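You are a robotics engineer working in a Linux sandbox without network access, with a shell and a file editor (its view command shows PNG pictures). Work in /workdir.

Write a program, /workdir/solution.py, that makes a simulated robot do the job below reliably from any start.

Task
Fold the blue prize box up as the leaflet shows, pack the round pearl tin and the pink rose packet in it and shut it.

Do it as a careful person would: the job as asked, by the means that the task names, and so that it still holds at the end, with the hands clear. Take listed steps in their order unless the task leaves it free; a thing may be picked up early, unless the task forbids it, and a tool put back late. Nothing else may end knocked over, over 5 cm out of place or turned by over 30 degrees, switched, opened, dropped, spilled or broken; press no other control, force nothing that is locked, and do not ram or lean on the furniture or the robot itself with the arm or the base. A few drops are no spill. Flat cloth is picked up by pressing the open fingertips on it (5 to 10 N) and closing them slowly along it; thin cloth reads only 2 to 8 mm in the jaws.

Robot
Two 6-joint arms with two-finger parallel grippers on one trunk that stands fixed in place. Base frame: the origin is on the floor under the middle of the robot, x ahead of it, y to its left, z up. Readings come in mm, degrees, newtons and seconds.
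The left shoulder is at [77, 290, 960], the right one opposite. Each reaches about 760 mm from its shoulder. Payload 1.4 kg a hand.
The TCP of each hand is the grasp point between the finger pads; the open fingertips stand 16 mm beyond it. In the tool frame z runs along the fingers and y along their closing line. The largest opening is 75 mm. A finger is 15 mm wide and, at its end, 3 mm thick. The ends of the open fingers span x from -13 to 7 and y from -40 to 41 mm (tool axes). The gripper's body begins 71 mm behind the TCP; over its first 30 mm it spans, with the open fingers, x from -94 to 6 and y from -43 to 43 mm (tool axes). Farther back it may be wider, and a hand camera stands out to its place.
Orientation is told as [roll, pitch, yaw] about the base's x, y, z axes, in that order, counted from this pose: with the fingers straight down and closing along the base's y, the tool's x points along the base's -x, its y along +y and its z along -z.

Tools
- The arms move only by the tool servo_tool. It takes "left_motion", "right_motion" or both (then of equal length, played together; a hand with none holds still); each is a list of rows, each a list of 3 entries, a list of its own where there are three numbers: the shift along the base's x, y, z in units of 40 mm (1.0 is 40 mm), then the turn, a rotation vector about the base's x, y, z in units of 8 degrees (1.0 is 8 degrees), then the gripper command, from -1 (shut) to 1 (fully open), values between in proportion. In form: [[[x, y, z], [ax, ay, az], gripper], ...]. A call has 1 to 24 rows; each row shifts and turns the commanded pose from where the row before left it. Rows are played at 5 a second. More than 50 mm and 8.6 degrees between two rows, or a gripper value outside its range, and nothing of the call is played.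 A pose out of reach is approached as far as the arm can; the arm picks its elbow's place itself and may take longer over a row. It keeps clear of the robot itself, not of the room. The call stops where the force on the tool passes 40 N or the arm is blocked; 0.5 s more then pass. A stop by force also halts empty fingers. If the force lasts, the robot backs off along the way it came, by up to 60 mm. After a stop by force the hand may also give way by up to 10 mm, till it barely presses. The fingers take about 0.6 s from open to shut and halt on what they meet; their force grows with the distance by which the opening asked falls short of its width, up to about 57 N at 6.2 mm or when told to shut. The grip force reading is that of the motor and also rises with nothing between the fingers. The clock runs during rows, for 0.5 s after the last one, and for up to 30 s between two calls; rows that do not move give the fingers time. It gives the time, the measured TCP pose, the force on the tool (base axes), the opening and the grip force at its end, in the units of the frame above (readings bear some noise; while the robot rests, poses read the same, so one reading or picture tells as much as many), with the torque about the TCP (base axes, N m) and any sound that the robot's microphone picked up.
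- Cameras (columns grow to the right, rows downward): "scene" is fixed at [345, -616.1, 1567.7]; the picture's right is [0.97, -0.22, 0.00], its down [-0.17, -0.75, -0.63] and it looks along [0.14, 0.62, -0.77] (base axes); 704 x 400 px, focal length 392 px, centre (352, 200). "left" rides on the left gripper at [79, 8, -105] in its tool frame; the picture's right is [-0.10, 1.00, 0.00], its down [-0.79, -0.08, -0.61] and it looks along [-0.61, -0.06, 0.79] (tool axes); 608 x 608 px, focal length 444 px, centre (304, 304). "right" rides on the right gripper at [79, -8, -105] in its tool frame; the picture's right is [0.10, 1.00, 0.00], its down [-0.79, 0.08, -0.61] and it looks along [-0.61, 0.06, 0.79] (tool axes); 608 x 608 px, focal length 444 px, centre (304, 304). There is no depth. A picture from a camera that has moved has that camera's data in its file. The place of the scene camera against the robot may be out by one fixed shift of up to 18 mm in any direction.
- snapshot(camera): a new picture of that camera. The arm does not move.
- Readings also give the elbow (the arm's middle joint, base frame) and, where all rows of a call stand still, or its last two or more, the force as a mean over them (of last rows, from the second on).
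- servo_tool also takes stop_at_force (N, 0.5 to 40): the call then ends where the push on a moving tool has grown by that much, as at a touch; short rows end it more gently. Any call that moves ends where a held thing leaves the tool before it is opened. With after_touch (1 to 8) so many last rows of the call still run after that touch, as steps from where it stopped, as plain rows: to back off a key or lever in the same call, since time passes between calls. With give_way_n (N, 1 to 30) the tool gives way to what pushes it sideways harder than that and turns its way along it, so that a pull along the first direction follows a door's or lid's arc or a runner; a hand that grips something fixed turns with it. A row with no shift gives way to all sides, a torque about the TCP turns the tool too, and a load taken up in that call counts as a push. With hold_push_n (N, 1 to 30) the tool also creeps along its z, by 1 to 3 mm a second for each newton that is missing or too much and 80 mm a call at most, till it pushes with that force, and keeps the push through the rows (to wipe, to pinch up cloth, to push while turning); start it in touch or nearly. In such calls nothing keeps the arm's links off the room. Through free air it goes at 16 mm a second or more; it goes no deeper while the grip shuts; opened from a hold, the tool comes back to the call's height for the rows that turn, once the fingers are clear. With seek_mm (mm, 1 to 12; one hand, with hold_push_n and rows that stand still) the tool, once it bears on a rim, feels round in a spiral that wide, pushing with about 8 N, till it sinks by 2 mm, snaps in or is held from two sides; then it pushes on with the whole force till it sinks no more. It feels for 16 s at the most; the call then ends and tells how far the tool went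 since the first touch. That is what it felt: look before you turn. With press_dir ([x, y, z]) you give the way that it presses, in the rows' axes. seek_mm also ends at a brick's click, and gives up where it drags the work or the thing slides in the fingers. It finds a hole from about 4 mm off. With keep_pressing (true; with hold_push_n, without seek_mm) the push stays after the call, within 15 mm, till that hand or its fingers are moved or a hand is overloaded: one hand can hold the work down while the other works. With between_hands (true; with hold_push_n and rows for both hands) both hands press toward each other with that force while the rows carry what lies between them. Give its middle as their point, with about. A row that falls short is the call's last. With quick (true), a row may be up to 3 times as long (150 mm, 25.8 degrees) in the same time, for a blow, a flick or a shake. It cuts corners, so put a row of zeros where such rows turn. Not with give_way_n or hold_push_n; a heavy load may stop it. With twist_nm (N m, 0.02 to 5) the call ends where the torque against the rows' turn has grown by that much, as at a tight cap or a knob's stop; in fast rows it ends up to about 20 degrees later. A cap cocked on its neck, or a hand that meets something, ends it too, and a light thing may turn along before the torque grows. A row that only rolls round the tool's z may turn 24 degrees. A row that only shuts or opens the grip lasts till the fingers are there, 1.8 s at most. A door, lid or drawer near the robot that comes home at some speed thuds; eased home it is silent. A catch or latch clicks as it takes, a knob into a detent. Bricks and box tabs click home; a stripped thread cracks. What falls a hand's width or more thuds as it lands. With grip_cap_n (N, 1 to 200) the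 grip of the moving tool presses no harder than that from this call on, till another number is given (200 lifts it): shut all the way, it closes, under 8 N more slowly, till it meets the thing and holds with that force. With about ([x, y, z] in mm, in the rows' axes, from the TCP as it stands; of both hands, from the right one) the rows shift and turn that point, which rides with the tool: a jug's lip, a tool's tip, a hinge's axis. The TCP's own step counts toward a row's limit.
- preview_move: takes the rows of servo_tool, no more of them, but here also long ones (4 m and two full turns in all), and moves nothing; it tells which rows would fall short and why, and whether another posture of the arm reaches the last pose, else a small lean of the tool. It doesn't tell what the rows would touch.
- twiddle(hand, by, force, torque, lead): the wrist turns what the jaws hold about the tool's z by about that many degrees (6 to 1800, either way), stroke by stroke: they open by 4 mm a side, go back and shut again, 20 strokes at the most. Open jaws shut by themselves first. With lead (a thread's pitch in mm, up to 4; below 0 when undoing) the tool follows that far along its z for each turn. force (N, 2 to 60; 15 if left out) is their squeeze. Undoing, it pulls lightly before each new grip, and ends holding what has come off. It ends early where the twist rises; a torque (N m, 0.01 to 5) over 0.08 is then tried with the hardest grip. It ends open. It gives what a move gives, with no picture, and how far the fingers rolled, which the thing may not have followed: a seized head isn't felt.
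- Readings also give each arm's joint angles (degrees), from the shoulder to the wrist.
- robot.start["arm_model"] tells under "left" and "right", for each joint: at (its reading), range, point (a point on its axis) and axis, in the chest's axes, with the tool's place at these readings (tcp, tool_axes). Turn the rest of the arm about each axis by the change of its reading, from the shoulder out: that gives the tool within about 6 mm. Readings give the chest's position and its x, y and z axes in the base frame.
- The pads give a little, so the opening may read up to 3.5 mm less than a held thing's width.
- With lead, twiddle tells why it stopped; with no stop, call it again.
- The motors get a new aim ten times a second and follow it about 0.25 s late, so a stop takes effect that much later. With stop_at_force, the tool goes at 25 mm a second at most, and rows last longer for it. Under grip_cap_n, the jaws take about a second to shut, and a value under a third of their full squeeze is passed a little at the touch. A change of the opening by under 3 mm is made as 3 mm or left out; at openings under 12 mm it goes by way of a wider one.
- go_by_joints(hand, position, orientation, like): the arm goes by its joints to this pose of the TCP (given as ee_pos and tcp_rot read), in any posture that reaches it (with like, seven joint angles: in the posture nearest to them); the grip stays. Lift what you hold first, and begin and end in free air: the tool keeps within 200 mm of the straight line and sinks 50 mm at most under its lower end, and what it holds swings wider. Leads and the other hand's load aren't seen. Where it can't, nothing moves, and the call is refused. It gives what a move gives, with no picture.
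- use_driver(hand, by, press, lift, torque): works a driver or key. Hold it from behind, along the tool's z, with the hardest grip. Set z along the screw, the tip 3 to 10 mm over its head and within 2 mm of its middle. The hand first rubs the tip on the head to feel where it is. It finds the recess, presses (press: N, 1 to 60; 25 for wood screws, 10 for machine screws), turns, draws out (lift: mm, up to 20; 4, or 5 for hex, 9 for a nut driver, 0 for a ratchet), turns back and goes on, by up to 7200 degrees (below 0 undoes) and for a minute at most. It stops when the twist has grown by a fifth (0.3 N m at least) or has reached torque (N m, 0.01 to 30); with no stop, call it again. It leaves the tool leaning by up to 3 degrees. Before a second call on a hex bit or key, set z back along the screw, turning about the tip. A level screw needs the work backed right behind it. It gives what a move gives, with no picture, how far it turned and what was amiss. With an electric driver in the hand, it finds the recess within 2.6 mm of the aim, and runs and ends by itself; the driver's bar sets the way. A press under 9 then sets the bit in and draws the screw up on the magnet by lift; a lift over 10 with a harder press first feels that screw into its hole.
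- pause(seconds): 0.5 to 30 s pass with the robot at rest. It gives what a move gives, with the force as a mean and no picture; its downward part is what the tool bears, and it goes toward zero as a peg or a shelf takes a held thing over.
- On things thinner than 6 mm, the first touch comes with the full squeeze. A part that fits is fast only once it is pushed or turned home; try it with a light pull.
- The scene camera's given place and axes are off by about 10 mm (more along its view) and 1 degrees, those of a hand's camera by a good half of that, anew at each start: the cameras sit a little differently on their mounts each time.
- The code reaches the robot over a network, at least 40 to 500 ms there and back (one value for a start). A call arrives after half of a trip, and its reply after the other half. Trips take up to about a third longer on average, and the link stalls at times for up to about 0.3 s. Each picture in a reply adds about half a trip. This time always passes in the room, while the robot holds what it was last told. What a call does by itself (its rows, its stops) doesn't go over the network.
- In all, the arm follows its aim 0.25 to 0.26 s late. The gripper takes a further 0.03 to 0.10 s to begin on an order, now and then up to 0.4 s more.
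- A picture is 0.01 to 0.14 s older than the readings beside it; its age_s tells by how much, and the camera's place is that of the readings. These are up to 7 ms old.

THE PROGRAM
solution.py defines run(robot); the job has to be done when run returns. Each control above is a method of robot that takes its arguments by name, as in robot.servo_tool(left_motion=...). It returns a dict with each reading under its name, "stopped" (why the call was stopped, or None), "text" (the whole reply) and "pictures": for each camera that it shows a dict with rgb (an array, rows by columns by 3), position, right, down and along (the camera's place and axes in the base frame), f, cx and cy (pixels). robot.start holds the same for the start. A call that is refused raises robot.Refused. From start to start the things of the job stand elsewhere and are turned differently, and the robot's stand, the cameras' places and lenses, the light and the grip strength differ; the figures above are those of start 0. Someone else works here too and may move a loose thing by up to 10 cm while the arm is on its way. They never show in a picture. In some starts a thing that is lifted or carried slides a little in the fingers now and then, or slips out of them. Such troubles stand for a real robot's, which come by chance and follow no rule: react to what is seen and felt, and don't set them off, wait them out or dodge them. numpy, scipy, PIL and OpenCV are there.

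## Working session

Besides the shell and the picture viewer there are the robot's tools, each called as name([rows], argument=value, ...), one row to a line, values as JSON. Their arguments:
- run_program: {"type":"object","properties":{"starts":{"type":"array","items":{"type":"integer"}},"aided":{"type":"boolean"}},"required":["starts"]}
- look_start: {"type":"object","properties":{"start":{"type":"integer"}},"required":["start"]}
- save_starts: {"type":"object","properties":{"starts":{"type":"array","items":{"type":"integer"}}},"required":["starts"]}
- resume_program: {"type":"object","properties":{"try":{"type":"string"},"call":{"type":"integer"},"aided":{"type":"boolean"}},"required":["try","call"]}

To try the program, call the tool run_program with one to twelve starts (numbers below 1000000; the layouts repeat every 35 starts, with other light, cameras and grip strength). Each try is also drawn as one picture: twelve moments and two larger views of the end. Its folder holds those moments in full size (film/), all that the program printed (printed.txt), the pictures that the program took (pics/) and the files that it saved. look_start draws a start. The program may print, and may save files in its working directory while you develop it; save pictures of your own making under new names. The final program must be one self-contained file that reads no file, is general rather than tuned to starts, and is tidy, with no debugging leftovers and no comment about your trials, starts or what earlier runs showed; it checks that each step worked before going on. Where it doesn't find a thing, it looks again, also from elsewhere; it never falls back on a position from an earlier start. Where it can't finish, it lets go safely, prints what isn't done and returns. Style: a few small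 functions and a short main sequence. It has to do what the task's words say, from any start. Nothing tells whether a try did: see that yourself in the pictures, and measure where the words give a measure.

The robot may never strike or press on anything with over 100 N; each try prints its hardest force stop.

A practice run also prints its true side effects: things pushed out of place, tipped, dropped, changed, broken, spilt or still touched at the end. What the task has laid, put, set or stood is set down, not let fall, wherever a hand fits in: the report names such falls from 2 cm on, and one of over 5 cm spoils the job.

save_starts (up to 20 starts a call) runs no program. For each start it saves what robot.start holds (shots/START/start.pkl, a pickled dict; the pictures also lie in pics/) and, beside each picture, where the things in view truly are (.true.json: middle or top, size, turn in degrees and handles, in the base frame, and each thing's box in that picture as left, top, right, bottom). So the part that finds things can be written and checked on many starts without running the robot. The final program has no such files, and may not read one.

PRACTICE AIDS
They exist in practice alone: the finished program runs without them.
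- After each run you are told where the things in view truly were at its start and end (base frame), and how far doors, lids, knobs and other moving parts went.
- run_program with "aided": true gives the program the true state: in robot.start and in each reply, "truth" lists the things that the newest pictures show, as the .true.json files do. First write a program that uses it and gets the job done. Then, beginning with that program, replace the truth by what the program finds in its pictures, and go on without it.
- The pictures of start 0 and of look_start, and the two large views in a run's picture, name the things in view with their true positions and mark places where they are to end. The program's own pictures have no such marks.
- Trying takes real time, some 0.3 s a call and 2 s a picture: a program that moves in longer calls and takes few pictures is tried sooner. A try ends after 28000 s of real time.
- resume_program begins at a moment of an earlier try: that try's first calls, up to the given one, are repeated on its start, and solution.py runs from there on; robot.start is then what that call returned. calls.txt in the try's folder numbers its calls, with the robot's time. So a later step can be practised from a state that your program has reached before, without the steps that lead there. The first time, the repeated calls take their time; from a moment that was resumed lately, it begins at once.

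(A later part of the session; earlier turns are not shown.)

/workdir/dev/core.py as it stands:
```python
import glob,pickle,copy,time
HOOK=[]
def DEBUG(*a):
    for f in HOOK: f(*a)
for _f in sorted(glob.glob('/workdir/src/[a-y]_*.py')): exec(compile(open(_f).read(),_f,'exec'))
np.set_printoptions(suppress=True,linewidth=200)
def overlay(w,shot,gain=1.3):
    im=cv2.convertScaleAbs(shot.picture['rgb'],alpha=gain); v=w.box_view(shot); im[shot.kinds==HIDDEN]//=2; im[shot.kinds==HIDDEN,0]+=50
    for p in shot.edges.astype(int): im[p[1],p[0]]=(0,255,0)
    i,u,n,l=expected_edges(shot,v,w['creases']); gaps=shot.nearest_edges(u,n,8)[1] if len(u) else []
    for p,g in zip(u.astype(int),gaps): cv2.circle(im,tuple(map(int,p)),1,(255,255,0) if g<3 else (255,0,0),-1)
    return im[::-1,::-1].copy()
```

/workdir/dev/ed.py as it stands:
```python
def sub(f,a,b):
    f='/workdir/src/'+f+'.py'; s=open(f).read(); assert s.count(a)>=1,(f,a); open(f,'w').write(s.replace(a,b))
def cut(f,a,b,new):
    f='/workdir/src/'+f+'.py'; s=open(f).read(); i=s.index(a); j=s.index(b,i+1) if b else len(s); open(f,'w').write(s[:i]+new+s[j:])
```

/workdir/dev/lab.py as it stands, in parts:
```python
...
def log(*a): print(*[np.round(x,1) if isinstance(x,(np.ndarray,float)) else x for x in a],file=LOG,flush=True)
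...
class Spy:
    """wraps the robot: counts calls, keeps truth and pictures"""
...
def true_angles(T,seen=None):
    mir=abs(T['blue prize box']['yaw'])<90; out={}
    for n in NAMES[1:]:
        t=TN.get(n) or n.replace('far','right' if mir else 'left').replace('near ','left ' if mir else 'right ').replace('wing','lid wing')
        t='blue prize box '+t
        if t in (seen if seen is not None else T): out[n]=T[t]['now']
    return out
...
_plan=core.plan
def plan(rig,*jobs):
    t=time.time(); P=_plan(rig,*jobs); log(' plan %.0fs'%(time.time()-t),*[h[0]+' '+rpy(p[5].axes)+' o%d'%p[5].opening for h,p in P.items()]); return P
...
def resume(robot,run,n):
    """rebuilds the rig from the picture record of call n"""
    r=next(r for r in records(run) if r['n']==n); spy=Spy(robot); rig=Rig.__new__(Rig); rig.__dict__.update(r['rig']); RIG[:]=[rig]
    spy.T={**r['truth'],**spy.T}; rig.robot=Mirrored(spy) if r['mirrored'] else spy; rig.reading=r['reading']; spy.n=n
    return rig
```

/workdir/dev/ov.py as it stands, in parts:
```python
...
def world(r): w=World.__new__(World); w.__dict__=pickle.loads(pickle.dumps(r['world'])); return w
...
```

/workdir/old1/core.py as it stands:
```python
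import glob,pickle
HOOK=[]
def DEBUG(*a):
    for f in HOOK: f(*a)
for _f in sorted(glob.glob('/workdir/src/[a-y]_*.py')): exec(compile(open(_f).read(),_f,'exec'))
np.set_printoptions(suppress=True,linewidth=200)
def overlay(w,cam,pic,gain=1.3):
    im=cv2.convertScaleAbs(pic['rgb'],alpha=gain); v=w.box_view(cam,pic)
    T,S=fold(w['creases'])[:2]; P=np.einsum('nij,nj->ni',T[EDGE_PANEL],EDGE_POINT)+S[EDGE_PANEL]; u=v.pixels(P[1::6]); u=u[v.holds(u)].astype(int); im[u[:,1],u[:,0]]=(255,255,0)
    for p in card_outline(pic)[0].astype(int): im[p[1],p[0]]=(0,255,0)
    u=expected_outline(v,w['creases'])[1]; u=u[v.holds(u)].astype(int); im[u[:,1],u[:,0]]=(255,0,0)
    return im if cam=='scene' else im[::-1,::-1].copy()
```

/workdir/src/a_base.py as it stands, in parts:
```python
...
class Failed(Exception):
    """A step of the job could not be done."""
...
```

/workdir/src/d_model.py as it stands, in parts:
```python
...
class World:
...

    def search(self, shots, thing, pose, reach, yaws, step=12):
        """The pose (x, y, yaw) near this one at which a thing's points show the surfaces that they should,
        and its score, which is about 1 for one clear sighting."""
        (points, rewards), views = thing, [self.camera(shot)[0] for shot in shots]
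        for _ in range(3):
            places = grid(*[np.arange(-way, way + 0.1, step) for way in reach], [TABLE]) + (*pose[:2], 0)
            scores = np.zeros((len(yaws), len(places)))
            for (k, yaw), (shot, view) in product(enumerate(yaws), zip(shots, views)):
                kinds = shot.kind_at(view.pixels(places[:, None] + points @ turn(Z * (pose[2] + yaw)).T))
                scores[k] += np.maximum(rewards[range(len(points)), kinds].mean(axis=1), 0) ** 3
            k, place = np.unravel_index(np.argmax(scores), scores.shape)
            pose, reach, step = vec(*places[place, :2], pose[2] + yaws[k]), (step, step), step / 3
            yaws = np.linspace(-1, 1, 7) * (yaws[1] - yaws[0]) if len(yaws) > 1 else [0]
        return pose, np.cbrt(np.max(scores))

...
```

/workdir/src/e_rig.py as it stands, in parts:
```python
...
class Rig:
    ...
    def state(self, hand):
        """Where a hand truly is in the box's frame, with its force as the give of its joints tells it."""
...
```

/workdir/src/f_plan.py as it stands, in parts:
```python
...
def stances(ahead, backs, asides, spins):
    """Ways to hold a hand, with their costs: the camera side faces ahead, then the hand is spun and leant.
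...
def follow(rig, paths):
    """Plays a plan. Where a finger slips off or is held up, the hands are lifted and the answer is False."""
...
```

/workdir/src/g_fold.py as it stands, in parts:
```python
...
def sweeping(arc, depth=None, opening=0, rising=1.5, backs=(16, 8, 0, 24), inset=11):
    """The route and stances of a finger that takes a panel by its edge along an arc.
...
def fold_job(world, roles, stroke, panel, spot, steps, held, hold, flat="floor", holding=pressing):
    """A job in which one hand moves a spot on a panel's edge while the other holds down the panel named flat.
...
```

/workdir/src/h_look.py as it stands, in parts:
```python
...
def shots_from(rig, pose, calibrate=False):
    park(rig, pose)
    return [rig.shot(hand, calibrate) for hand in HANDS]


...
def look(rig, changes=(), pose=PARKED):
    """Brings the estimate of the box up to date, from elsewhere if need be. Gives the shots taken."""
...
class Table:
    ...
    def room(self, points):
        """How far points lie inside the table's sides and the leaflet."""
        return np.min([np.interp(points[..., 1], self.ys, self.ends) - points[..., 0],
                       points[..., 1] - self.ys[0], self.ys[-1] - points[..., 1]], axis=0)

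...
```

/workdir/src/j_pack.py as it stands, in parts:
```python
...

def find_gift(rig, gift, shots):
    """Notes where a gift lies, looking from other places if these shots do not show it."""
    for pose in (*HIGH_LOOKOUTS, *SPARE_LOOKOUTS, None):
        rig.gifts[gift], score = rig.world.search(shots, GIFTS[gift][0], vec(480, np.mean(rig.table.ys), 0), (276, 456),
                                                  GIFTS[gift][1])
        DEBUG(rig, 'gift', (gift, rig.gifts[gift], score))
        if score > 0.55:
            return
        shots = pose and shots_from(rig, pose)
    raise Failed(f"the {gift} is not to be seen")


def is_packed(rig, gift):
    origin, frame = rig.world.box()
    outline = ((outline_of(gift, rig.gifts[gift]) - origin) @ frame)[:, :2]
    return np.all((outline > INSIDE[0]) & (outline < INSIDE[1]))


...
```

```bash
cd /workdir/dev; python - <<'EOF'
from ed import *
sub('d_model','def search(self, shots, thing, pose, reach, yaws, step=12):','def search(self, shots, thing, pose, reach, yaws, step=12, table=None):')
sub('d_model','''            k, place = np.unravel_index(''','''            scores *= table.room(places) > 10 if table else 1
            k, place = np.unravel_index(''')
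cut('j_pack','def find_gift(','def is_packed(','''def find_gift(rig, gift, shots):
    """Notes where a gift lies, looking from other places if these shots do not show it."""
    (thing, yaws, _), middle = GIFTS[gift], vec(480, np.mean(rig.table.ys), 0)
    for pose in (None, *HIGH_LOOKOUTS[:2], *SPARE_LOOKOUTS):
        shots = shots + shots_from(rig, pose) if pose else shots
        rig.gifts[gift], score = rig.world.search(shots, thing, middle, (276, 456), yaws, table=rig.table)
        DEBUG(rig, 'gift', (gift, rig.gifts[gift], score))
        if score > 0.6:
            return
    raise Failed(f"the {gift} is not to be seen")


''')
EOF
```

```text
(no output)
```

run_program(starts=[15,5,7,11,22], aided=true)

```text
start 15: the program ran to its end; ended at 324 s after 162 calls; force stops 2, the hardest at 40 N; side effects: none; picture: runs/063_start15/film.png
truly, at the start (base frame, mm): blue prize box middle [461.0, -76.0, 751.0], turned -175.0 degrees; round pearl tin middle [360.0, 229.0, 760.0], turned 10.0 degrees; blue prize box inside top [461.0, -78.0, 753.0], turned -175.0 degrees; pink rose packet middle [588.0, -475.0, 760.0], turned -86.0 degrees; blue prize box right back ear middle [355.0, -191.0, 751.0], turned to 0.0 degrees (shut 90.0, open 0.0); blue prize box right front ear middle [337.0, 21.0, 751.0], turned to -0.0 degrees (shut 90.0, open 0.0); blue prize box right lid wing middle [375.0, -294.0, 751.0], turned to 0.0 degrees (shut 90.0, open 0.0); blue prize box right side middle [346.0, -86.0, 751.0], turned to 0.0 degrees (shut 90.0, open 0.0); blue prize box back wall middle [470.0, -181.0, 751.0], turned to -0.0 degrees (shut 90.0, open 0.0); blue prize box lid middle [479.0, -281.0, 751.0], turned to 0.0 degrees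 (shut 90.0, open 0.0); blue prize box wall top middle [449.0, 57.0, 751.0], turned to -0.0 degrees (shut 90.0, open 0.0); blue prize box inner wall middle [447.0, 84.0, 751.0], turned to 0.0 degrees (shut 90.0, open 0.0); blue prize box front wall middle [452.0, 30.0, 751.0], turned to -0.0 degrees (shut 90.0, open 0.0); blue prize box lid flap middle [488.0, -377.0, 751.0], turned to 0.0 degrees (shut 90.0, open 0.0); blue prize box left back ear middle [585.0, -170.0, 751.0], turned to 0.0 degrees (shut 90.0, open 0.0); blue prize box left lid wing middle [585.0, -275.0, 751.0], turned to 0.0 degrees (shut 90.0, open 0.0)
truly, at the end (base frame, mm): blue prize box middle [400.0, 62.0, 751.0], turned -137.0 degrees; round pearl tin middle [369.0, 288.0, 760.0], turned 10.0 degrees; blue prize box inside top [401.0, 61.0, 753.0], turned -137.0 degrees; pink rose packet middle [588.0, -475.0, 760.0], turned -86.0 degrees; blue prize box left front ear middle [398.0, 207.0, 775.0], turned to -1.3 degrees (shut 90.0, open 0.0); blue prize box inner wall middle [291.0, 180.0, 752.0], turned to 0.1 degrees (shut 90.0, open 0.0); blue prize box wall top middle [310.0, 161.0, 752.0], turned to 0.4 degrees (shut 90.0, open 0.0); blue prize box front wall middle [328.0, 140.0, 752.0], turned to 0.1 degrees (shut 90.0, open 0.0); blue prize box left side middle [470.0, 127.0, 775.0], turned to 79.0 degrees (shut 90.0, open 0.0); blue prize box right lid wing middle [463.0, -163.0, 752.0], turned to 1.3 degrees (shut 90.0, open 0.0); blue prize box right back ear middle [399.0, -81.0, 775.0], turned to 0.2 degrees (shut 90.0, open 0.0); blue prize box right front ear middle [255.0, 76.0, 775.0], turned to -0.5 degrees (shut 90.0, open 0.0); blue prize box lid middle [539.0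, -90.0, 752.0], turned to 0.1 degrees (shut 90.0, open 0.0); blue prize box right side middle [328.0, -3.0, 775.0], turned to 75.8 degrees (shut 90.0, open 0.0); blue prize box lid flap middle [604.0, -160.0, 752.0], turned to -0.6 degrees (shut 90.0, open 0.0); blue prize box left back ear middle [542.0, 50.0, 775.0], turned to -1.4 degrees (shut 90.0, open 0.0)
truly, parts that move: blue prize box right back ear turns from 90 (shut) to 0 (open) degrees: 0 at the start, -0.1 to 0.2 on the way, 0.2 at the end; blue prize box right front ear turns from 90 (shut) to 0 (open) degrees: -0 at the start, -0.5 to 0.1 on the way, -0.5 at the end; blue prize box right lid wing turns from 90 (shut) to 0 (open) degrees: 0 at the start, 0 to 1.4 on the way, 1.3 at the end; blue prize box right side turns from 90 (shut) to 0 (open) degrees: 0 at the start, -0.9 to 130.7 on the way, 75.8 at the end; blue prize box back wall turns from 90 (shut) to 0 (open) degrees: -0 at the start, -0.2 to 12.2 on the way, 0 at the end; blue prize box lid turns from 90 (shut) to 0 (open) degrees: 0 at the start, -0.1 to 5.3 on the way, 0.1 at the end; blue prize box wall top turns from 90 (shut) to 0 (open) degrees: -0 at the start, -0 to 0.6 on the way, 0.4 at the end; blue prize box inner wall turns from 90 (shut) to 0 (open) degrees: 0 at the start, 0 to 0.2 on the way, 0.1 at the end

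start 5: the program ran to its end; ended at 175 s after 102 calls; force stops 0; side effects: none; picture: runs/063_start5/film.png
truly, at the start (base frame, mm): blue prize box middle [317.0, -15.0, 751.0], turned 176.0 degrees; round pearl tin middle [344.0, 264.0, 760.0], turned -54.0 degrees; blue prize box inside top [317.0, -17.0, 753.0], turned 176.0 degrees; blue prize box wall top middle [327.0, 117.0, 751.0], turned to -0.0 degrees (shut 90.0, open 0.0); blue prize box front wall middle [325.0, 90.0, 751.0], turned to -0.0 degrees (shut 90.0, open 0.0); blue prize box inner wall middle [329.0, 144.0, 751.0], turned to 0.0 degrees (shut 90.0, open 0.0); blue prize box right front ear middle [210.0, 100.0, 751.0], turned to -0.0 degrees (shut 90.0, open 0.0); blue prize box back wall middle [309.0, -121.0, 751.0], turned to -0.0 degrees (shut 90.0, open 0.0); blue prize box lid middle [302.0, -221.0, 751.0], turned to 0.0 degrees (shut 90.0, open 0.0); blue prize box left front ear middle [441.0, 83.0, 751.0], turned to -0.0 degrees (shut 90.0, open 0.0); blue prize box left back ear middle [424.0, -129.0, 751.0], turned to 0.0 degrees (shut 90.0, open 0.0); blue prize box right back ear middle [194.0, -112.0, 751.0], turned to 0.0 degrees (shut 90.0, open 0.0); blue prize box right side middle [202.0, -7.0, 751.0], turned to 0.0 degrees (shut 90.0, open 0.0); blue prize box left lid wing middle [406.0, -232.0, 751.0], turned to 0.0 degrees (shut 90.0, open 0.0); blue prize box right lid wing middle [196.0, -216.0, 751.0], turned to 0.0 degrees (shut 90.0, open 0.0); blue prize box left side middle [433.0, -24.0, 751.0], turned to 0.0 degrees (shut 90.0, open 0.0)
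truly, at the end (base frame, mm): blue prize box middle [386.0, 24.0, 751.0], turned 179.0 degrees; round pearl tin middle [341.0, 304.0, 760.0], turned -54.0 degrees; blue prize box inside top [386.0, 22.0, 753.0], turned 179.0 degrees; pink rose packet middle [536.0, -349.0, 760.0], turned -42.0 degrees; blue prize box lid flap middle [378.0, -278.0, 752.0], turned to 0.1 degrees (shut 90.0, open 0.0); blue prize box lid middle [381.0, -182.0, 752.0], turned to -0.0 degrees (shut 90.0, open 0.0); blue prize box right lid wing middle [275.0, -183.0, 752.0], turned to 0.2 degrees (shut 90.0, open 0.0); blue prize box inner wall middle [390.0, 184.0, 752.0], turned to 0.0 degrees (shut 90.0, open 0.0); blue prize box left lid wing middle [486.0, -188.0, 752.0], turned to 1.2 degrees (shut 90.0, open 0.0); blue prize box wall top middle [389.0, 157.0, 752.0], turned to 0.5 degrees (shut 90.0, open 0.0); blue prize box right front ear middle [273.0, 134.0, 752.0], turned to 0.1 degrees (shut 90.0, open 0.0); blue prize box front wall middle [388.0, 130.0, 752.0], turned to 0.2 degrees (shut 90.0, open 0.0); blue prize box back wall middle [383.0, -82.0, 752.0], turned to 0.0 degrees (shut 90.0, open 0.0); blue prize box right back ear middle [268.0, -78.0, 752.0], turned to -0.0 degrees (shut 90.0, open 0.0); blue prize box left back ear middle [499.0, -84.0, 752.0], turned to 0.2 degrees (shut 90.0, open 0.0); blue prize box left front ear middle [504.0, 129.0, 752.0], turned to 0.1 degrees (shut 90.0, open 0.0)
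truly, parts that move: blue prize box wall top turns from 90 (shut) to 0 (open) degrees: -0 at the start, -0 to 0.6 on the way, 0.5 at the end; blue prize box front wall turns from 90 (shut) to 0 (open) degrees: -0 at the start, -0 to 0.2 on the way, 0.2 at the end; blue prize box inner wall turns from 90 (shut) to 0 (open) degrees: 0 at the start, 0 to 0 on the way, 0 at the end; blue prize box right front ear turns from 90 (shut) to 0 (open) degrees: -0 at the start, -0.1 to 0.3 on the way, 0.1 at the end; blue prize box back wall turns from 90 (shut) to 0 (open) degrees: -0 at the start, -0.1 to 1.1 on the way, 0 at the end; blue prize box lid turns from 90 (shut) to 0 (open) degrees: 0 at the start, -0.1 to 0.1 on the way, -0 at the end; blue prize box left front ear turns from 90 (shut) to 0 (open) degrees: -0 at the start, -0 to 0.1 on the way, 0.1 at the end; blue prize box left back ear turns from 90 (shut) to 0 (open) degrees: 0 at the start, 0 to 0.2 on the way, 0.2 at the end

start 7: the program ran to its end; ended at 536 s after 263 calls; force stops 0; side effects: none; picture: runs/063_start7/film.png
truly, at the start (base frame, mm): blue prize box middle [472.0, -150.0, 752.0], turned -20.0 degrees; round pearl tin middle [508.0, 340.0, 760.0], turned -49.0 degrees; blue prize box inside top [472.0, -148.0, 753.0], turned -20.0 degrees; pink rose packet middle [642.0, -406.0, 760.0], turned 95.0 degrees; blue prize box inner wall middle [416.0, -300.0, 751.0], turned to 0.0 degrees (shut 90.0, open 0.0); blue prize box wall top middle [425.0, -275.0, 752.0], turned to 0.0 degrees (shut 90.0, open 0.0); blue prize box left front ear middle [326.0, -210.0, 752.0], turned to 0.0 degrees (shut 90.0, open 0.0); blue prize box front wall middle [435.0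, -249.0, 752.0], turned to 0.0 degrees (shut 90.0, open 0.0); blue prize box left lid wing middle [446.0, 83.0, 751.0], turned to 0.0 degrees (shut 90.0, open 0.0); cotton craft rag middle [628.0, -672.0, 951.0], its own corners [[742.0, -562.0, 951.0], [524.0, -556.0, 951.0], [518.0, -776.0, 951.0], [735.0, -782.0, 951.0]], 100% lying open; blue prize box right front ear middle [543.0, -291.0, 752.0], turned to -0.0 degrees (shut 90.0, open 0.0)
truly, at the end (base frame, mm): blue prize box middle [376.0, 13.0, 751.0], turned 9.0 degrees; round pearl tin middle [508.0, 340.0, 760.0], turned -49.0 degrees; blue prize box inside top [376.0, 15.0, 753.0], turned 9.0 degrees; pink rose packet middle [642.0, -406.0, 760.0], turned 95.0 degrees; blue prize box lid flap middle [329.0, 312.0, 752.0], turned to 0.3 degrees (shut 90.0, open 0.0); blue prize box lid middle [344.0, 217.0, 752.0], turned to -0.1 degrees (shut 90.0, open 0.0); blue prize box right lid wing middle [448.0, 237.0, 752.0], turned to 1.1 degrees (shut 90.0, open 0.0); blue prize box left lid wing middle [239.0, 204.0, 752.0], turned to 0.3 degrees (shut 90.0, open 0.0); blue prize box inner wall middle [392.0, -87.0, 818.0], turned to 1.3 degrees (shut 90.0, open 0.0); blue prize box wall top middle [393.0, -96.0, 793.0], turned to 56.5 degrees (shut 90.0, open 0.0); blue prize box back wall middle [360.0, 118.0, 752.0], turned to 0.1 degrees (shut 90.0, open 0.0); blue prize box right back ear middle [433.0, 100.0, 780.0], turned to 92.7 degrees (shut 90.0, open 0.0); blue prize box left front ear middle [320.0, -74.0, 782.0], turned to 91.1 degrees (shut 90.0, open 0.0); blue prize box left back ear middle [294.0, 79.0, 781.0], turned to 90.6 degrees (shut 90.0, open 0.0); blue prize box front wall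 middle [391.0, -82.0, 771.0], turned to 51.8 degrees (shut 90.0, open 0.0); blue prize box right front ear middle [455.0, -48.0, 781.0], turned to 100.0 degrees (shut 90.0, open 0.0)
truly, parts that move: blue prize box inner wall turns from 90 (shut) to 0 (open) degrees: 0 at the start, 0 to 13.4 on the way, 1.3 at the end; blue prize box wall top turns from 90 (shut) to 0 (open) degrees: 0 at the start, 0 to 98.5 on the way, 56.5 at the end; blue prize box left front ear turns from 90 (shut) to 0 (open) degrees: 0 at the start, 0 to 158.1 on the way, 91.1 at the end; blue prize box front wall turns from 90 (shut) to 0 (open) degrees: 0 at the start, 0 to 91 on the way, 51.8 at the end; blue prize box left lid wing turns from 90 (shut) to 0 (open) degrees: 0 at the start, 0 to 0.3 on the way, 0.3 at the end; blue prize box right front ear turns from 90 (shut) to 0 (open) degrees: -0 at the start, -0.4 to 170.9 on the way, 100 at the end; blue prize box left side turns from 90 (shut) to 0 (open) degrees: 0 at the start, -1.6 to 130.6 on the way, 76.7 at the end; blue prize box right side turns from 90 (shut) to 0 (open) degrees: 0 at the start, 0 to 134.2 on the way, 78.7 at the end

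start 11: the program ran to its end; ended at 140 s after 73 calls; force stops 0; side effects: none; picture: runs/063_start11/film.png
truly, at the start (base frame, mm): blue prize box middle [502.0, -171.0, 751.0], turned 174.0 degrees; round pearl tin middle [447.0, 175.0, 760.0], turned -38.0 degrees; blue prize box inside top [501.0, -172.0, 753.0], turned 174.0 degrees; pink rose packet middle [619.0, -505.0, 760.0], turned 9.0 degrees; blue prize box right front ear middle [399.0, -51.0, 751.0], turned to -0.0 degrees (shut 90.0, open 0.0); blue prize box right side middle [387.0, -158.0, 751.0], turned to 0.0 degrees (shut 90.0, open 0.0); blue prize box right lid wing middle [373.0, -367.0, 751.0], turned to 0.0 degrees (shut 90.0, open 0.0); blue prize box inner wall middle [520.0, -12.0, 751.0], turned to 0.0 degrees (shut 90.0, open 0.0); blue prize box wall top middle [517.0, -38.0, 751.0], turned to -0.0 degrees (shut 90.0, open 0.0); blue prize box front wall middle [513.0, -66.0, 751.0], turned to -0.0 degrees (shut 90.0, open 0.0); blue prize box lid flap middle [468.0, -471.0, 751.0], turned to 0.0 degrees (shut 90.0, open 0.0); blue prize box lid middle [478.0, -376.0, 751.0], turned to 0.0 degrees (shut 90.0, open 0.0); blue prize box right back ear middle [375.0, -262.0, 751.0], turned to 0.0 degrees (shut 90.0, open 0.0); blue prize box left front ear middle [628.0, -77.0, 751.0], turned to -0.0 degrees (shut 90.0, open 0.0); blue prize box back wall middle [490.0, -276.0, 751.0], turned to -0.0 degrees (shut 90.0, open 0.0)
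truly, at the end (base frame, mm): blue prize box middle [502.0, -178.0, 752.0], turned 174.0 degrees; round pearl tin middle [539.0, 244.0, 760.0], turned -38.0 degrees; blue prize box inside top [501.0, -180.0, 753.0], turned 174.0 degrees; pink rose packet middle [464.0, -502.0, 763.0], turned 6.0 degrees; blue prize box right lid wing middle [375.0, -375.0, 752.0], turned to 0.0 degrees (shut 90.0, open 0.0); blue prize box right back ear middle [376.0, -271.0, 752.0], turned to -0.0 degrees (shut 90.0, open 0.0); blue prize box right side middle [387.0, -166.0, 752.0], turned to 0.0 degrees (shut 90.0, open 0.0); blue prize box lid middle [480.0, -383.0, 752.0], turned to 0.0 degrees (shut 90.0, open 0.0); blue prize box back wall middle [491.0, -283.0, 752.0], turned to -0.0 degrees (shut 90.0, open 0.0); blue prize box lid flap middle [470.0, -479.0, 751.0], turned to 0.0 degrees (shut 90.0, open 0.0); blue prize box right front ear middle [398.0, -59.0, 752.0], turned to 0.0 degrees (shut 90.0, open 0.0); blue prize box left lid wing middle [585.0, -397.0, 752.0], turned to 0.0 degrees (shut 90.0, open 0.0); blue prize box left back ear middle [605.0, -295.0, 752.0], turned to 0.0 degrees (shut 90.0, open 0.0); blue prize box front wall middle [513.0, -73.0, 752.0], turned to 0.0 degrees (shut 90.0, open 0.0); blue prize box left side middle [617.0, -190.0, 752.0], turned to 0.0 degrees (shut 90.0, open 0.0); blue prize box wall top middle [515.0, -45.0, 752.0], turned to -0.0 degrees (shut 90.0, open 0.0)
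truly, parts that move: blue prize box right front ear turns from 90 (shut) to 0 (open) degrees: -0 at the start, -0 to -0 on the way, 0 at the end; blue prize box right side turns from 90 (shut) to 0 (open) degrees: 0 at the start, 0 to 0 on the way, 0 at the end; blue prize box right lid wing turns from 90 (shut) to 0 (open) degrees: 0 at the start, 0 to 0 on the way, 0 at the end; blue prize box inner wall turns from 90 (shut) to 0 (open) degrees: 0 at the start, 0 to 0 on the way, -0 at the end; blue prize box wall top turns from 90 (shut) to 0 (open) degrees: -0 at the start, -0 to -0 on the way, -0 at the end; blue prize box front wall turns from 90 (shut) to 0 (open) degrees: -0 at the start, -0 to -0 on the way, 0 at the end; blue prize box lid flap turns from 90 (shut) to 0 (open) degrees: 0 at the start, -0.2 to 0 on the way, 0 at the end; blue prize box lid turns from 90 (shut) to 0 (open) degrees: 0 at the start, 0 to 0 on the way, 0 at the end

start 22: the program ran to its end; ended at 150 s after 80 calls; force stops 1, the hardest at 40 N; side effects: none; picture: runs/063_start22/film.png
truly, at the start (base frame, mm): blue prize box middle [464.0, 49.0, 751.0], turned -172.0 degrees; round pearl tin middle [453.0, 352.0, 760.0], turned -33.0 degrees; blue prize box inside top [465.0, 47.0, 753.0], turned -172.0 degrees; pink rose packet middle [585.0, -325.0, 760.0], turned -4.0 degrees; blue prize box right front ear middle [335.0, 140.0, 751.0], turned to -0.0 degrees (shut 90.0, open 0.0); blue prize box right side middle [350.0, 33.0, 751.0], turned to 0.0 degrees (shut 90.0, open 0.0); blue prize box front wall middle [450.0, 154.0, 751.0], turned to -0.0 degrees (shut 90.0, open 0.0); blue prize box wall top middle [446.0, 181.0, 751.0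], turned to -0.0 degrees (shut 90.0, open 0.0); blue prize box inner wall middle [442.0, 208.0, 751.0], turned to 0.0 degrees (shut 90.0, open 0.0); blue prize box right back ear middle [364.0, -71.0, 751.0], turned to 0.0 degrees (shut 90.0, open 0.0); blue prize box left front ear middle [564.0, 171.0, 751.0], turned to -0.0 degrees (shut 90.0, open 0.0); blue prize box back wall middle [479.0, -56.0, 751.0], turned to -0.0 degrees (shut 90.0, open 0.0); blue prize box left side middle [579.0, 65.0, 751.0], turned to 0.0 degrees (shut 90.0, open 0.0); cotton craft rag middle [578.0, -672.0, 951.0], its own corners [[692.0, -562.0, 951.0], [474.0, -556.0, 951.0], [468.0, -776.0, 951.0], [685.0, -782.0, 951.0]], 100% lying open; blue prize box right lid wing middle [388.0, -173.0, 751.0], turned to 0.0 degrees (shut 90.0, open 0.0); blue prize box left back ear middle [593.0, -39.0, 751.0], turned to 0.0 degrees (shut 90.0, open 0.0)
truly, at the end (base frame, mm): blue prize box middle [411.0, 6.0, 752.0], turned -179.0 degrees; round pearl tin middle [453.0, 352.0, 760.0], turned -33.0 degrees; blue prize box inside top [411.0, 5.0, 753.0], turned -179.0 degrees; pink rose packet middle [585.0, -325.0, 760.0], turned -4.0 degrees; blue prize box lid flap middle [415.0, -296.0, 752.0], turned to 0.3 degrees (shut 90.0, open 0.0); blue prize box right lid wing middle [309.0, -205.0, 752.0], turned to 0.3 degrees (shut 90.0, open 0.0); blue prize box lid middle [414.0, -200.0, 752.0], turned to -0.0 degrees (shut 90.0, open 0.0); blue prize box inner wall middle [409.0, 166.0, 752.0], turned to -0.0 degrees (shut 90.0, open 0.0); blue prize box wall top middle [409.0, 139.0, 752.0], turned to 0.6 degrees (shut 90.0, open 0.0); blue prize box front wall middle [410.0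, 112.0, 752.0], turned to 0.3 degrees (shut 90.0, open 0.0); blue prize box left lid wing middle [520.0, -202.0, 752.0], turned to 1.0 degrees (shut 90.0, open 0.0); blue prize box right front ear middle [294.0, 112.0, 752.0], turned to 0.0 degrees (shut 90.0, open 0.0); blue prize box back wall middle [413.0, -100.0, 752.0], turned to 0.0 degrees (shut 90.0, open 0.0); blue prize box right back ear middle [297.0, -101.0, 752.0], turned to 0.1 degrees (shut 90.0, open 0.0); blue prize box left front ear middle [525.0, 115.0, 752.0], turned to 0.2 degrees (shut 90.0, open 0.0); blue prize box left back ear middle [528.0, -97.0, 752.0], turned to 0.2 degrees (shut 90.0, open 0.0)
truly, parts that move: blue prize box right front ear turns from 90 (shut) to 0 (open) degrees: -0 at the start, -0.1 to 0.1 on the way, 0 at the end; blue prize box right side turns from 90 (shut) to 0 (open) degrees: 0 at the start, -0.2 to 0.8 on the way, -0.2 at the end; blue prize box front wall turns from 90 (shut) to 0 (open) degrees: -0 at the start, -0 to 0.5 on the way, 0.3 at the end; blue prize box wall top turns from 90 (shut) to 0 (open) degrees: -0 at the start, -0 to 0.7 on the way, 0.6 at the end; blue prize box inner wall turns from 90 (shut) to 0 (open) degrees: 0 at the start, 0 to 0 on the way, -0 at the end; blue prize box right back ear turns from 90 (shut) to 0 (open) degrees: 0 at the start, -0.1 to 0.1 on the way, 0.1 at the end; blue prize box left front ear turns from 90 (shut) to 0 (open) degrees: -0 at the start, -0 to 0.2 on the way, 0.2 at the end; blue prize box back wall turns from 90 (shut) to 0 (open) degrees: -0 at the start, -0.1 to 0.5 on the way, 0 at the end
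```

```bash
cd /workdir; bash dev/L 063
```

```text
#### runs/063_start11
look 12 0.97 (505,-161,-5) e(3,10,0.6)
look 15 0.97 (506,-162,-5) e(4,9,0.5)
look 18 0.97 (504,-161,-5) e(2,10,0.7)
gift 18 tin 1.53 (440,187,0) e(-7,12,38)
gift 18 packet 0.70 (624,-480,10) e(5,25,1)
== 19 putting the pearl tin aside t=30 gift 22 tin 1.00 (438,185,0) e(-9,10,38)
look 28 0.97 (506,-162,-5) e(4,9,0.5)
gift 28 tin 1.05 (532,253,0) e(-7,9,38)
== 28 putting the rose packet aside t=48 gift 31 packet 0.71 (644,-497,7) e(25,8,-2)
look 37 0.93 (506,-163,-5) e(4,10,0.8)
gift 37 packet 0.61 (497,-476,7) e(11,-4,-2)
== 37 putting the rose packet aside t=68 gift 40 packet 0.82 (509,-464,9) e(23,8,-0)
look 46 0.95 (506,-163,-5) e(4,9,0.8)
gift 46 packet 0.60 (480,-493,3) e(10,-6,-4)
gift 49 packet 0.64 (480,-491,7) e(10,-4,-0)
== 49 putting the rose packet aside t=92 gift 52 packet 0.92 (476,-480,8) e(6,7,1)
look 58 0.97 (506,-165,-5) e(4,9,0.9)
gift 58 packet 0.60 (480,-504,7) e(9,-3,-0)
gift 61 packet 0.67 (480,-504,7) e(9,-3,-0)
== 61 putting the rose packet aside t=115 gift 64 packet 0.85 (486,-497,7) e(15,4,-0)
look 70 0.96 (506,-169,-5) e(4,9,1.1)
gift 70 packet 0.54 (477,-509,7) e(13,-7,1)
gift 73 packet 0.67 (472,-499,-0) e(8,3,-6)
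FAILED putting the rose packet aside did not come off
73 x=502 y=-178 yaw=-6
real 108 s
#### runs/063_start15
look 12 0.99 (454,-70,6) e(-7,6,0.9)
look 15 0.97 (453,-71,6) e(-8,5,0.8)
look 18 0.98 (452,-69,6) e(-9,7,0.9)
gift 18 tin 1.28 (345,235,0) e(-15,6,-10)
gift 18 packet 0.72 (585,-470,-83) e(-3,5,3)
== 19 putting the pearl tin aside t=31 gift 22 tin 1.00 (341,234,0) e(-19,5,-10)
look 28 0.96 (453,-70,6) e(-8,6,0.8)
gift 28 tin 0.68 (356,286,0) e(-13,-2,-10)
== 28 moving the box t=51  ! 34 ['stopped in row 12 (right hand): the force on the tool passed its limit at 40 N (the readings are from after the stop); the commanded pose is now the measured one']
look 40 0.97 (428,-29,4) e(-9,6,0.9)
== 40 moving the box t=78 look 50 0.97 (398,13,1) e(-11,5,0.8)
== 50 moving the box t=103 look 58 0.98 (395,13,1) e(-11,4,0.5)
table 274 [-556 352] 624
== 58 far side t=117  ? right: row 11, 12, 13, 14 (row 11: the other arm
 ? right: row 12, 13, 14 (row 12: the other arm
 ? right: row 5, 6, 7 (row 5: the robot's body
 ? right: row 12, 13, 14 (row 12: the other arm
 ? left: row 5, 6, 7, 8, 9, 12, 13, 14 (row 5: the robot's body
 ! 72 ['right hand OOR: row 1 (row 1: the arm would meet the other arm; short by 13.0 mm and 1.0 degrees)']
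look 77 0.92 (387,60,39) e(-12,5,0.7) FS=14/14
== 77 near side t=144  F 83 left [12. 11. 31.]
 ! 85 ['right hand OOR: row 7 (row 7: joint 4 at its end (1 is at the shoulder); short by 18.0 mm and 0.0 degrees)']
look 89 0.89 (389,69,43) e(-11,6,0.8) FS=8/7
== 89 near side t=172  ! 95 ['stopped in row 3 (left hand): the force on the tool passed its limit at 40 N (the readings are from after the stop); the commanded pose is now the measured one']
look 101 0.90 (388,67,43) e(-12,5,0.8)
== 101 near side t=197 look 120 0.91 (389,68,43) e(-11,5,1.0) FS=10/11 NS=15/15
== 120 far side t=235 look 140 0.60 (389,68,43) e(-10,6,1.1) FS=79/79
look 143 0.95 (389,66,43) e(-10,4,1.1) FS=81/79
== 143 near side t=282 look 162 0.85 (389,67,43) e(-11,5,0.1) NS=77/76
== 162 far front ear t=323 FAILED the hands cannot get at it
162 FS=79 NS=76 x=400 y=62 yaw=43
real 263 s
#### runs/063_start22
look 12 0.98 (452,54,9) e(-12,5,1.2)
look 15 0.98 (453,57,9) e(-11,8,1.1)
look 18 0.97 (451,57,9) e(-13,8,1.1)
gift 18 tin 1.26 (433,359,0) e(-20,7,33)
gift 18 packet 1.12 (577,-317,0) e(-8,8,4)
== 19 moving the box t=31 look 29 0.98 (406,23,2) e(-10,7,1.1)
== 29 moving the box t=55 look 37 0.98 (395,16,1) e(-11,7,1.3)
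table 222 [-472 452] 592
== 37 far side t=69  ? right: row 11, 12, 13, 14 (row 11: the other arm
 ? right: row 11, 12, 13, 14 (row 11: the other arm
look 51 0.93 (393,14,1) e(-12,6,1.3)
== 51 far side t=94  ? right: row 11, 12, 13, 14 (row 11: the other arm
 ? right: row 7, 11, 12, 13, 14 (row 7: the robot's body
look 69 0.94 (393,13,1) e(-12,5,1.5)
== 69 far side t=127  ? right: row 11, 12, 13, 14 (row 11: the other arm
 ! 75 ['stopped in row 13 (right hand): the force on the tool passed its limit at 40 N (the readings are from after the stop); the commanded pose is now the measured one']
look 80 0.93 (399,12,2) e(-12,6,1.1)
FAILED far side did not come off
80 x=411 y=6
real 126 s
#### runs/063_start5
look 12 0.99 (320,-24,-7) e(3,-9,-2.7)
look 15 0.97 (322,-26,-7) e(5,-11,-2.6)
look 18 0.98 (319,-25,-7) e(2,-10,-2.5)
gift 18 tin 1.14 (353,251,0) e(9,-13,54)
gift 18 packet 1.00 (523,-369,-40) e(-13,-20,2)
== 19 putting the pearl tin aside t=31 gift 22 tin 1.00 (355,250,0) e(11,-14,54)
look 28 0.98 (320,-26,-6) e(3,-11,-2.3)
gift 28 tin 0.84 (355,291,0) e(14,-13,54)
== 28 moving the box t=55 look 36 0.98 (388,6,-2) e(4,-15,-2.1)
table 194 [-496 432] 560
== 36 far side t=70  ? left: row 11, 12, 13, 14 (row 11: the other arm
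 ? right: row 5, 6, 7, 8, 12, 13, 14 (row 5: the robot's body
 ? left: row 11, 12, 13, 14 (row 11: the other arm
 ? left: row 6, 7 (row 6: the robot's body
 ? right: row 5, 6, 7, 8 (row 5: the robot's body
 ? left: row 12, 13, 14 (row 12: the other arm
look 58 0.94 (388,7,-3) e(4,-15,-2.5)
== 58 far side t=104  ? left: row 11, 12, 13, 14 (row 11: the other arm
 ? right: row 5, 6, 7, 8, 12, 13, 14 (row 5: the robot's body
 ? left: row 11, 12, 13, 14 (row 11: the other arm
 ? left: row 6, 7 (row 6: the robot's body
 ? left: row 12, 13 (row 12: the other arm
 ? right: row 5, 6, 7, 8 (row 5: the robot's body
look 80 0.94 (388,8,-3) e(3,-15,-1.9)
== 80 far side t=139  ? left: row 12, 13, 14 (row 12: the other arm
 ? right: row 5, 6, 7, 8, 12, 13 (row 5: the robot's body
 ? left: row 11, 12, 13, 14 (row 11: the other arm
 ? left: row 6, 7 (row 6: the robot's body
 ? left: row 12, 13 (row 12: the other arm
 ? right: row 5, 6, 7, 8 (row 5: the robot's body
look 102 0.94 (389,9,-4) e(3,-15,-2.6)
FAILED far side did not come off
102 x=386 y=24
real 144 s
#### runs/063_start7
look 21 0.98 (477,153,21) e(5,3,1.0)
look 24 0.98 (480,153,21) e(8,3,1.0)
look 27 0.98 (476,152,21) e(4,2,0.9)
gift 27 tin 1.27 (513,-338,0) e(5,2,-49)
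gift 27 packet 0.65 (621,411,-97) e(-21,5,-2)
== 28 moving the box t=51 look 36 0.98 (412,25,4) e(5,3,0.4)
== 36 moving the box t=70 look 46 0.97 (400,16,2) e(5,1,0.6)
== 46 moving the box t=95 look 54 0.96 (396,15,1) e(5,1,-0.0)
== 54 moving the box t=111 look 62 0.97 (396,15,1) e(5,1,-0.1)
== 62 moving the box t=127 look 70 0.97 (396,15,1) e(5,1,-0.1)
table 290 [-448 476] 668
== 70 far side t=142  ? left: row 5, 6, 7, 12, 13, 14 (row 5: the robot's body
 ? left: row 5, 6, 7 (row 5: the robot's body
 ? right: row 5, 6, 7, 12, 13, 14 (row 5: the robot's body
 ? left: row 11, 12, 13, 14 (row 11: the other arm
look 90 0.91 (396,13,1) e(4,0,0.4) FS=14
== 90 far side t=178 look 111 0.92 (395,14,2) e(4,1,-0.4) FS=80
== 111 near side t=225 look 130 0.80 (396,14,2) e(4,1,0.2) NS=78
== 130 far front ear t=266 look 146 0.93 (388,6,6) e(4,1,0.4) FFE=102/100
== 146 near front ear t=303 look 161 0.90 (390,-2,2) e(5,1,-0.1) NFE=92/91
== 161 far back ear t=335 look 177 0.92 (387,3,-0) e(5,2,0.7) FFE=99/94 FBE=95/94
== 177 near back ear t=370 look 191 0.92 (388,8,2) e(5,1,0.3) FFE=97/94 NBE=90/91
== 191 rolling the front wall over t=401 look 215 0.90 (384,-9,-3) e(4,-2,0.2) front=42/52 rim=29/50 inner=35/1 FFE=95/100
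== 215 rolling the front wall over t=446 look 239 0.88 (382,-12,-6) e(6,-1,0.2) front=42/52 rim=43/55 inner=26/1 FFE=97/100 FBE=97/93
== 239 rolling the front wall over t=491 look 263 0.87 (381,-14,-9) e(5,-1,-0.0) front=41/52 rim=50/56 inner=21/1 FBE=98/93
FAILED rolling the front wall over did not come off
263 front=52 rim=56 FS=79 FFE=100 FBE=93 NS=77 NFE=91 NBE=91 x=376 y=-13 yaw=-9
real 450 s
```

```bash
cd /workdir; bash dev/L 063_start5 36,58 | grep -v '^ ?'; bash dev/L 063_start22 37,80| grep -v '^ ?';  bash dev/L 063_start15 58,120| grep -v '^ ?'; bash dev/L 063_start7 70,90| grep -v '^ ?'
```

```text
#### runs/063_start5
look 36 0.98 (388,6,-2) e(4,-15,-2.1)
== 36 far side t=70  ? left: row 11, 12, 13, 14 (row 11: the other arm
 plan 6s l lean(-8,-0) yaw -90 o0 r lean(-0,-30) yaw -27 o0
 glance 46 0.96 1294 (-0.3,-0.2,0.0) (-0.5,-0.4,0.8)
47 . 3 m(-2,2,1) l(-140,28,-0) r(101,-13,4)
48 . 4 m(-0,0,0) l(-139,30,13) r(102,-13,3) FS=3 tilt=3
49 . 5 m(-22,7,-7) l(-110,23,67) r(102,-13,3) FS=-0 tilt=0
50 . 6 m(-22,3,-1) l(-90,27,112) r(101,-13,4)
51 . 7 m(-7,-3,8) l(-69,33,153) r(102,-14,4)
52 . 8 m(-7,-1,8) l(-68,31,153) r(103,-15,3)
53 . 9 m(-7,-2,3) l(-101,32,115) r(102,-14,3)
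54 . 10 m(-11,-2,1) l(-118,32,72) r(102,-13,4)
55 . 14 m(-2,-0,-1) l(-152,30,94) r(106,-13,89)
look 58 0.94 (388,7,-3) e(4,-15,-2.5)
== 58 far side t=104  ? left: row 11, 12, 13, 14 (row 11: the other arm
 plan 5s l lean(-8,-0) yaw -90 o0 r lean(-0,-30) yaw -27 o0
#### runs/063_start22
look 37 0.98 (395,16,1) e(-11,7,1.3)
== 37 far side t=69  ? right: row 11, 12, 13, 14 (row 11: the other arm
 plan 4s r lean(-8,-10) yaw 91 o0 l lean(-0,20) yaw 28 o0
 glance 43 0.98 1924 (-0.3,1.4,-0.2) (2.1,-0.8,-0.0)
44 . 3 m(-0,3,-4) r(-141,-33,5) l(103,14,3)
45 . 4 m(0,3,2) r(-141,-33,12) l(103,14,2) tilt=2
46 . 5 m(-32,-8,-13) r(-102,-22,73) l(102,14,2) tilt=0
look 51 0.93 (393,14,1) e(-12,6,1.3)
== 51 far side t=94  ? right: row 11, 12, 13, 14 (row 11: the other arm
 plan 4s r lean(-8,-10) yaw 91 o0 l lean(-0,20) yaw 28 o0
 glance 57 0.98 1909 (-0.1,1,-0.2) (0.3,-0.1,-0.1)
58 . 3 m(-2,3,-3) r(-140,-33,4) l(104,14,3)
59 . 4 m(0,3,2) r(-140,-33,11) l(104,14,2)
60 . 5 m(-25,-3,-5) r(-108,-27,66) l(104,14,2)
61 . 6 m(-21,-4,-1) r(-91,-26,113) l(103,15,2)
62 . 7 m(-3,2,9) r(-73,-32,153) l(103,15,2)
63 . 8 m(-6,2,8) r(-70,-32,154) l(104,15,2)
64 . 9 m(-7,2,3) r(-101,-32,116) l(104,15,3)
65 . 10 m(-12,-1,-0) r(-117,-29,73) l(104,16,3)
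66 . 14 m(-1,-2,1) r(-153,-28,93) l(105,15,87)
look 69 0.94 (393,13,1) e(-12,5,1.5)
== 69 far side t=127  ? right: row 11, 12, 13, 14 (row 11: the other arm
 plan 3s r lean(-8,-10) yaw 91 o0 l lean(-0,20) yaw 28 o0
 glance 74 0.98 1900 (-0.2,1.1,-0.1) (0.1,0.1,-0.1)
 ! 75 ['stopped in row 13 (right hand): the force on the tool passed its limit at 40 N (the readings are from after the stop); the commanded pose is now the measured one']
75 . 3 m(-1,0,-5) r(-141,-30,6) l(112,12,7) x=411 y=6
look 80 0.93 (399,12,2) e(-12,6,1.1)
FAILED far side did not come off
80 x=411 y=6
#### runs/063_start15
look 58 0.98 (395,13,1) e(-11,4,0.5)
== 58 far side t=117  ? right: row 11, 12, 13, 14 (row 11: the other arm
 plan 5s r lean(-8,-10) yaw 91 o0 l lean(-0,20) yaw 28 o0
 glance 67 0.97 2004 (-1.4,0.9,0.7) (-0.9,-0.6,-0.2)
68 . 3 m(-4,2,-1) r(-138,-32,-8) l(97,18,5)
69 . 4 m(-1,5,2) r(-137,-35,2) l(98,19,4) FS=2 tilt=2
70 . 5 m(-1,5,1) r(-131,-35,49) l(98,19,4) back=4 FS=13 NS=3 x=410 tilt=14
71 . 6 m(0,5,2) r(-111,-35,100) l(98,19,4) back=8 lid=3 FS=27 FW=3 x=418 tilt=27
 ! 72 ['right hand OOR: row 1 (row 1: the arm would meet the other arm; short by 13.0 mm and 1.0 degrees)']
72 . 7 m(32,4,49) r(-107,-34,102) l(94,20,-0)
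look 77 0.92 (387,60,39) e(-12,5,0.7) FS=14/14
== 77 near side t=144  plan 6s l lean(7,10) yaw -0 o0 r lean(-0,-20) yaw -90 o0
 glance 82 0.97 1470 (0.7,0.2,-0.0) (0.1,0.1,-0.4)
 F 83 left [12. 11. 31.]
83 . 3 m(21,-61,4) l(121,91,-2) r(-79,-29,7) back=-0 lid=0 FS=-0 NS=0 x=399 y=55 yaw=38 tilt=0
 ! 85 ['right hand OOR: row 7 (row 7: joint 4 at its end (1 is at the shoulder); short by 18.0 mm and 0.0 degrees)']
look 89 0.89 (389,69,43) e(-11,6,0.8) FS=8/7
== 89 near side t=172  plan 6s l lean(7,10) yaw -0 o0 r lean(-0,-20) yaw -90 o0
 glance 94 0.98 1414 (0.8,0,0.2) (0.3,0.2,-0.1)
 ! 95 ['stopped in row 3 (left hand): the force on the tool passed its limit at 40 N (the readings are from after the stop); the commanded pose is now the measured one']
95 . 3 m(14,-59,-5) l(128,89,6) r(-104,-15,65) FS=2 y=62 yaw=42
look 101 0.90 (388,67,43) e(-12,5,0.8)
== 101 near side t=197  plan 6s l lean(7,10) yaw -0 o0 r lean(-0,-20) yaw -90 o0
 glance 106 0.96 1288 (0.5,-1.5,-0.3) (0.3,-0.7,-0.1)
107 . 3 m(3,-3,-0) l(140,33,1) r(-107,-14,6) FS=6
108 . 4 m(1,-4,6) l(139,34,10) r(-107,-14,6) FS=16
109 . 4 m(1,-5,5) l(138,35,11) r(-107,-14,6)
110 . 5 m(1,-4,5) l(130,34,54) r(-107,-14,6) back=2 FS=26 NS=9 tilt=9
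111 . 6 m(-1,-4,4) l(110,34,108) r(-107,-13,6) back=7 lid=2 NS=24 x=394 y=57 tilt=24
112 . 7 m(-2,-4,4) l(74,34,156) r(-107,-13,6) back=12 lid=5 NS=39 x=384 y=49 tilt=39
113 . 8 m(-1,-4,2) l(73,34,157) r(-107,-13,6)
114 . 9 m(2,-3,-1) l(104,33,118) r(-107,-13,6) back=7 NS=28 x=392 y=55 tilt=28
115 . 10 m(1,-3,-3) l(126,33,75) r(-107,-13,6) back=4 lid=2 FS=21 NS=16 x=397 y=60 tilt=16
116 . 14 m(-0,-0,2) l(154,30,92) r(-101,-15,89) back=-0 lid=0 FS=11 NS=15 x=400 y=63 tilt=0
look 120 0.91 (389,68,43) e(-11,5,1.0) FS=10/11 NS=15/15
== 120 far side t=235  plan 6s l lean(7,10) yaw -0 o0 r lean(-15,-19) yaw -5 o0
#### runs/063_start7
look 70 0.97 (396,15,1) e(5,1,-0.1)
== 70 far side t=142  ? left: row 5, 6, 7, 12, 13, 14 (row 5: the robot's body
 plan 5s r lean(-8,-10) yaw 91 o0 l lean(-0,20) yaw 28 o0
 glance 78 0.98 2065 (-0.6,-0.2,0.5) (-0.3,-1,0.0)
79 . 3 m(-2,-3,-0) r(-140,-27,-9) l(104,15,7)
80 . 4 m(-0,-2,1) r(-140,-28,3) l(104,15,7) FS=2 y=13 tilt=3
81 . 5 m(0,-1,1) r(-133,-29,49) l(104,15,7) back=4 FS=13 NS=3 x=394 tilt=13
82 . 6 m(0,-0,1) r(-112,-30,102) l(104,15,7) back=8 lid=3 FS=26 x=402 tilt=27
83 . 7 m(3,0,2) r(-80,-30,149) l(104,14,7) back=13 FS=41 FW=5 NS=6 x=414 tilt=41
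84 . 8 m(3,0,2) r(-80,-30,150) l(104,15,7)
85 . 9 m(-1,0,-1) r(-108,-30,110) l(104,15,7) front=2 back=8 FS=29 NS=4 x=404 tilt=30
86 . 10 m(-1,0,-2) r(-128,-30,66) l(103,14,7) back=4 FS=18 NS=2 x=396 tilt=18
87 . 14 m(1,-1,-1) r(-155,-29,86) l(107,16,84) back=-0 FS=15 FW=1 x=392 tilt=0
look 90 0.91 (396,13,1) e(4,0,0.4) FS=14
== 90 far side t=178  plan 6s l lean(3,30) yaw -88 o73 r lean(-0,-20) yaw -58 o0
```

```bash
cd /workdir; cat old1/dev/steps.py 2>/dev/null || ls -R old1 | head -30
```

```text
old1:
body.py
col.py
core.py
dry.py
err.py
err2.py
fit0.py
fit1.py
geo.py
kp.py
lab.py
lib.py
mont.py
ov.py
sh.py
src
steps.py
t1.py
t2.py
v1.py
v2.py
v3.py
v4.py
v5.py

old1/src:
a_base.py
b_box.py
c_vision.py
```

```bash
cd /workdir; cat > dev/x1.py <<'EOF'
from lab import *
import core
def pry(g,N,opening,spins,backs,bear,angles=(2,4,6,8,10,13,16),rows=2,rising=1.5,hold=12):
    w=g.world; side,other='far side','near side'
    steps=[({side:0,other:0},0,N,3)]+[({side:a,other:min(a/3,4)},min(1.3,a*.17),N,rows) for a in angles]
    def stroke(arc):
        route,_=sweeping(arc,None,opening,rising)
        def r(axes):
            p=route(axes)
            for k in (1,2): p[k].push=p[k].push+(3-bear)*Z
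            return p
        return r,stances(X,backs,SIDEWAYS,spins)
    jobs=[fold_job(w,roles,stroke,other,(-139.4,30*HANDS[roles[0]]),steps,(105,15*HANDS[roles[1]]),hold,side) for roles in ROLES]
    out=[]
    def h(rig,kind,a,paths=None):
        if kind in HANDS:
            s=rig.state(kind); out.append('%.0f/%.0f(%.0f,%.0f)'%(s.tip[2],Spy.me.T['blue prize box']['tilt'],s.push[0],s.push[2]))
    HOOK[:]=[h]
    try:
        P=core._plan(g,*jobs) if hasattr(core,'_plan') else core.plan(g,*jobs); follow(g,P)
    except Failed as e: out.append(str(e))
    look(g); HOOK[:]=[hook]
    log('PRY',N,opening,spins,backs,bear,*out,'FS',true_angles(Spy.me.T).get('far side'))
EOF
cat > solution.py <<'EOF'
import sys; sys.path.insert(0,'/workdir/dev')
from x1 import *
def run(robot):
    g=resume(robot,'063_start5',36)
    pry(g,6,0,(90,-90),[8],3)
    pry(g,10,0,(90,-90),[8],3)
    pry(g,6,0,(90,-90),[8],7)
    pry(g,6,75,(90,-90),[6],5)
    pry(g,10,75,(90,-90),[6],5)
    pry(g,6,0,[0],[0],5)
    pry(g,6,0,[0],[7],5)
    pry(g,6,0,(90,-90),[16],5)
    pry(g,8,0,(90,-90),[8],5,angles=[16],rows=2)
EOF
```

```text
(no output)
```

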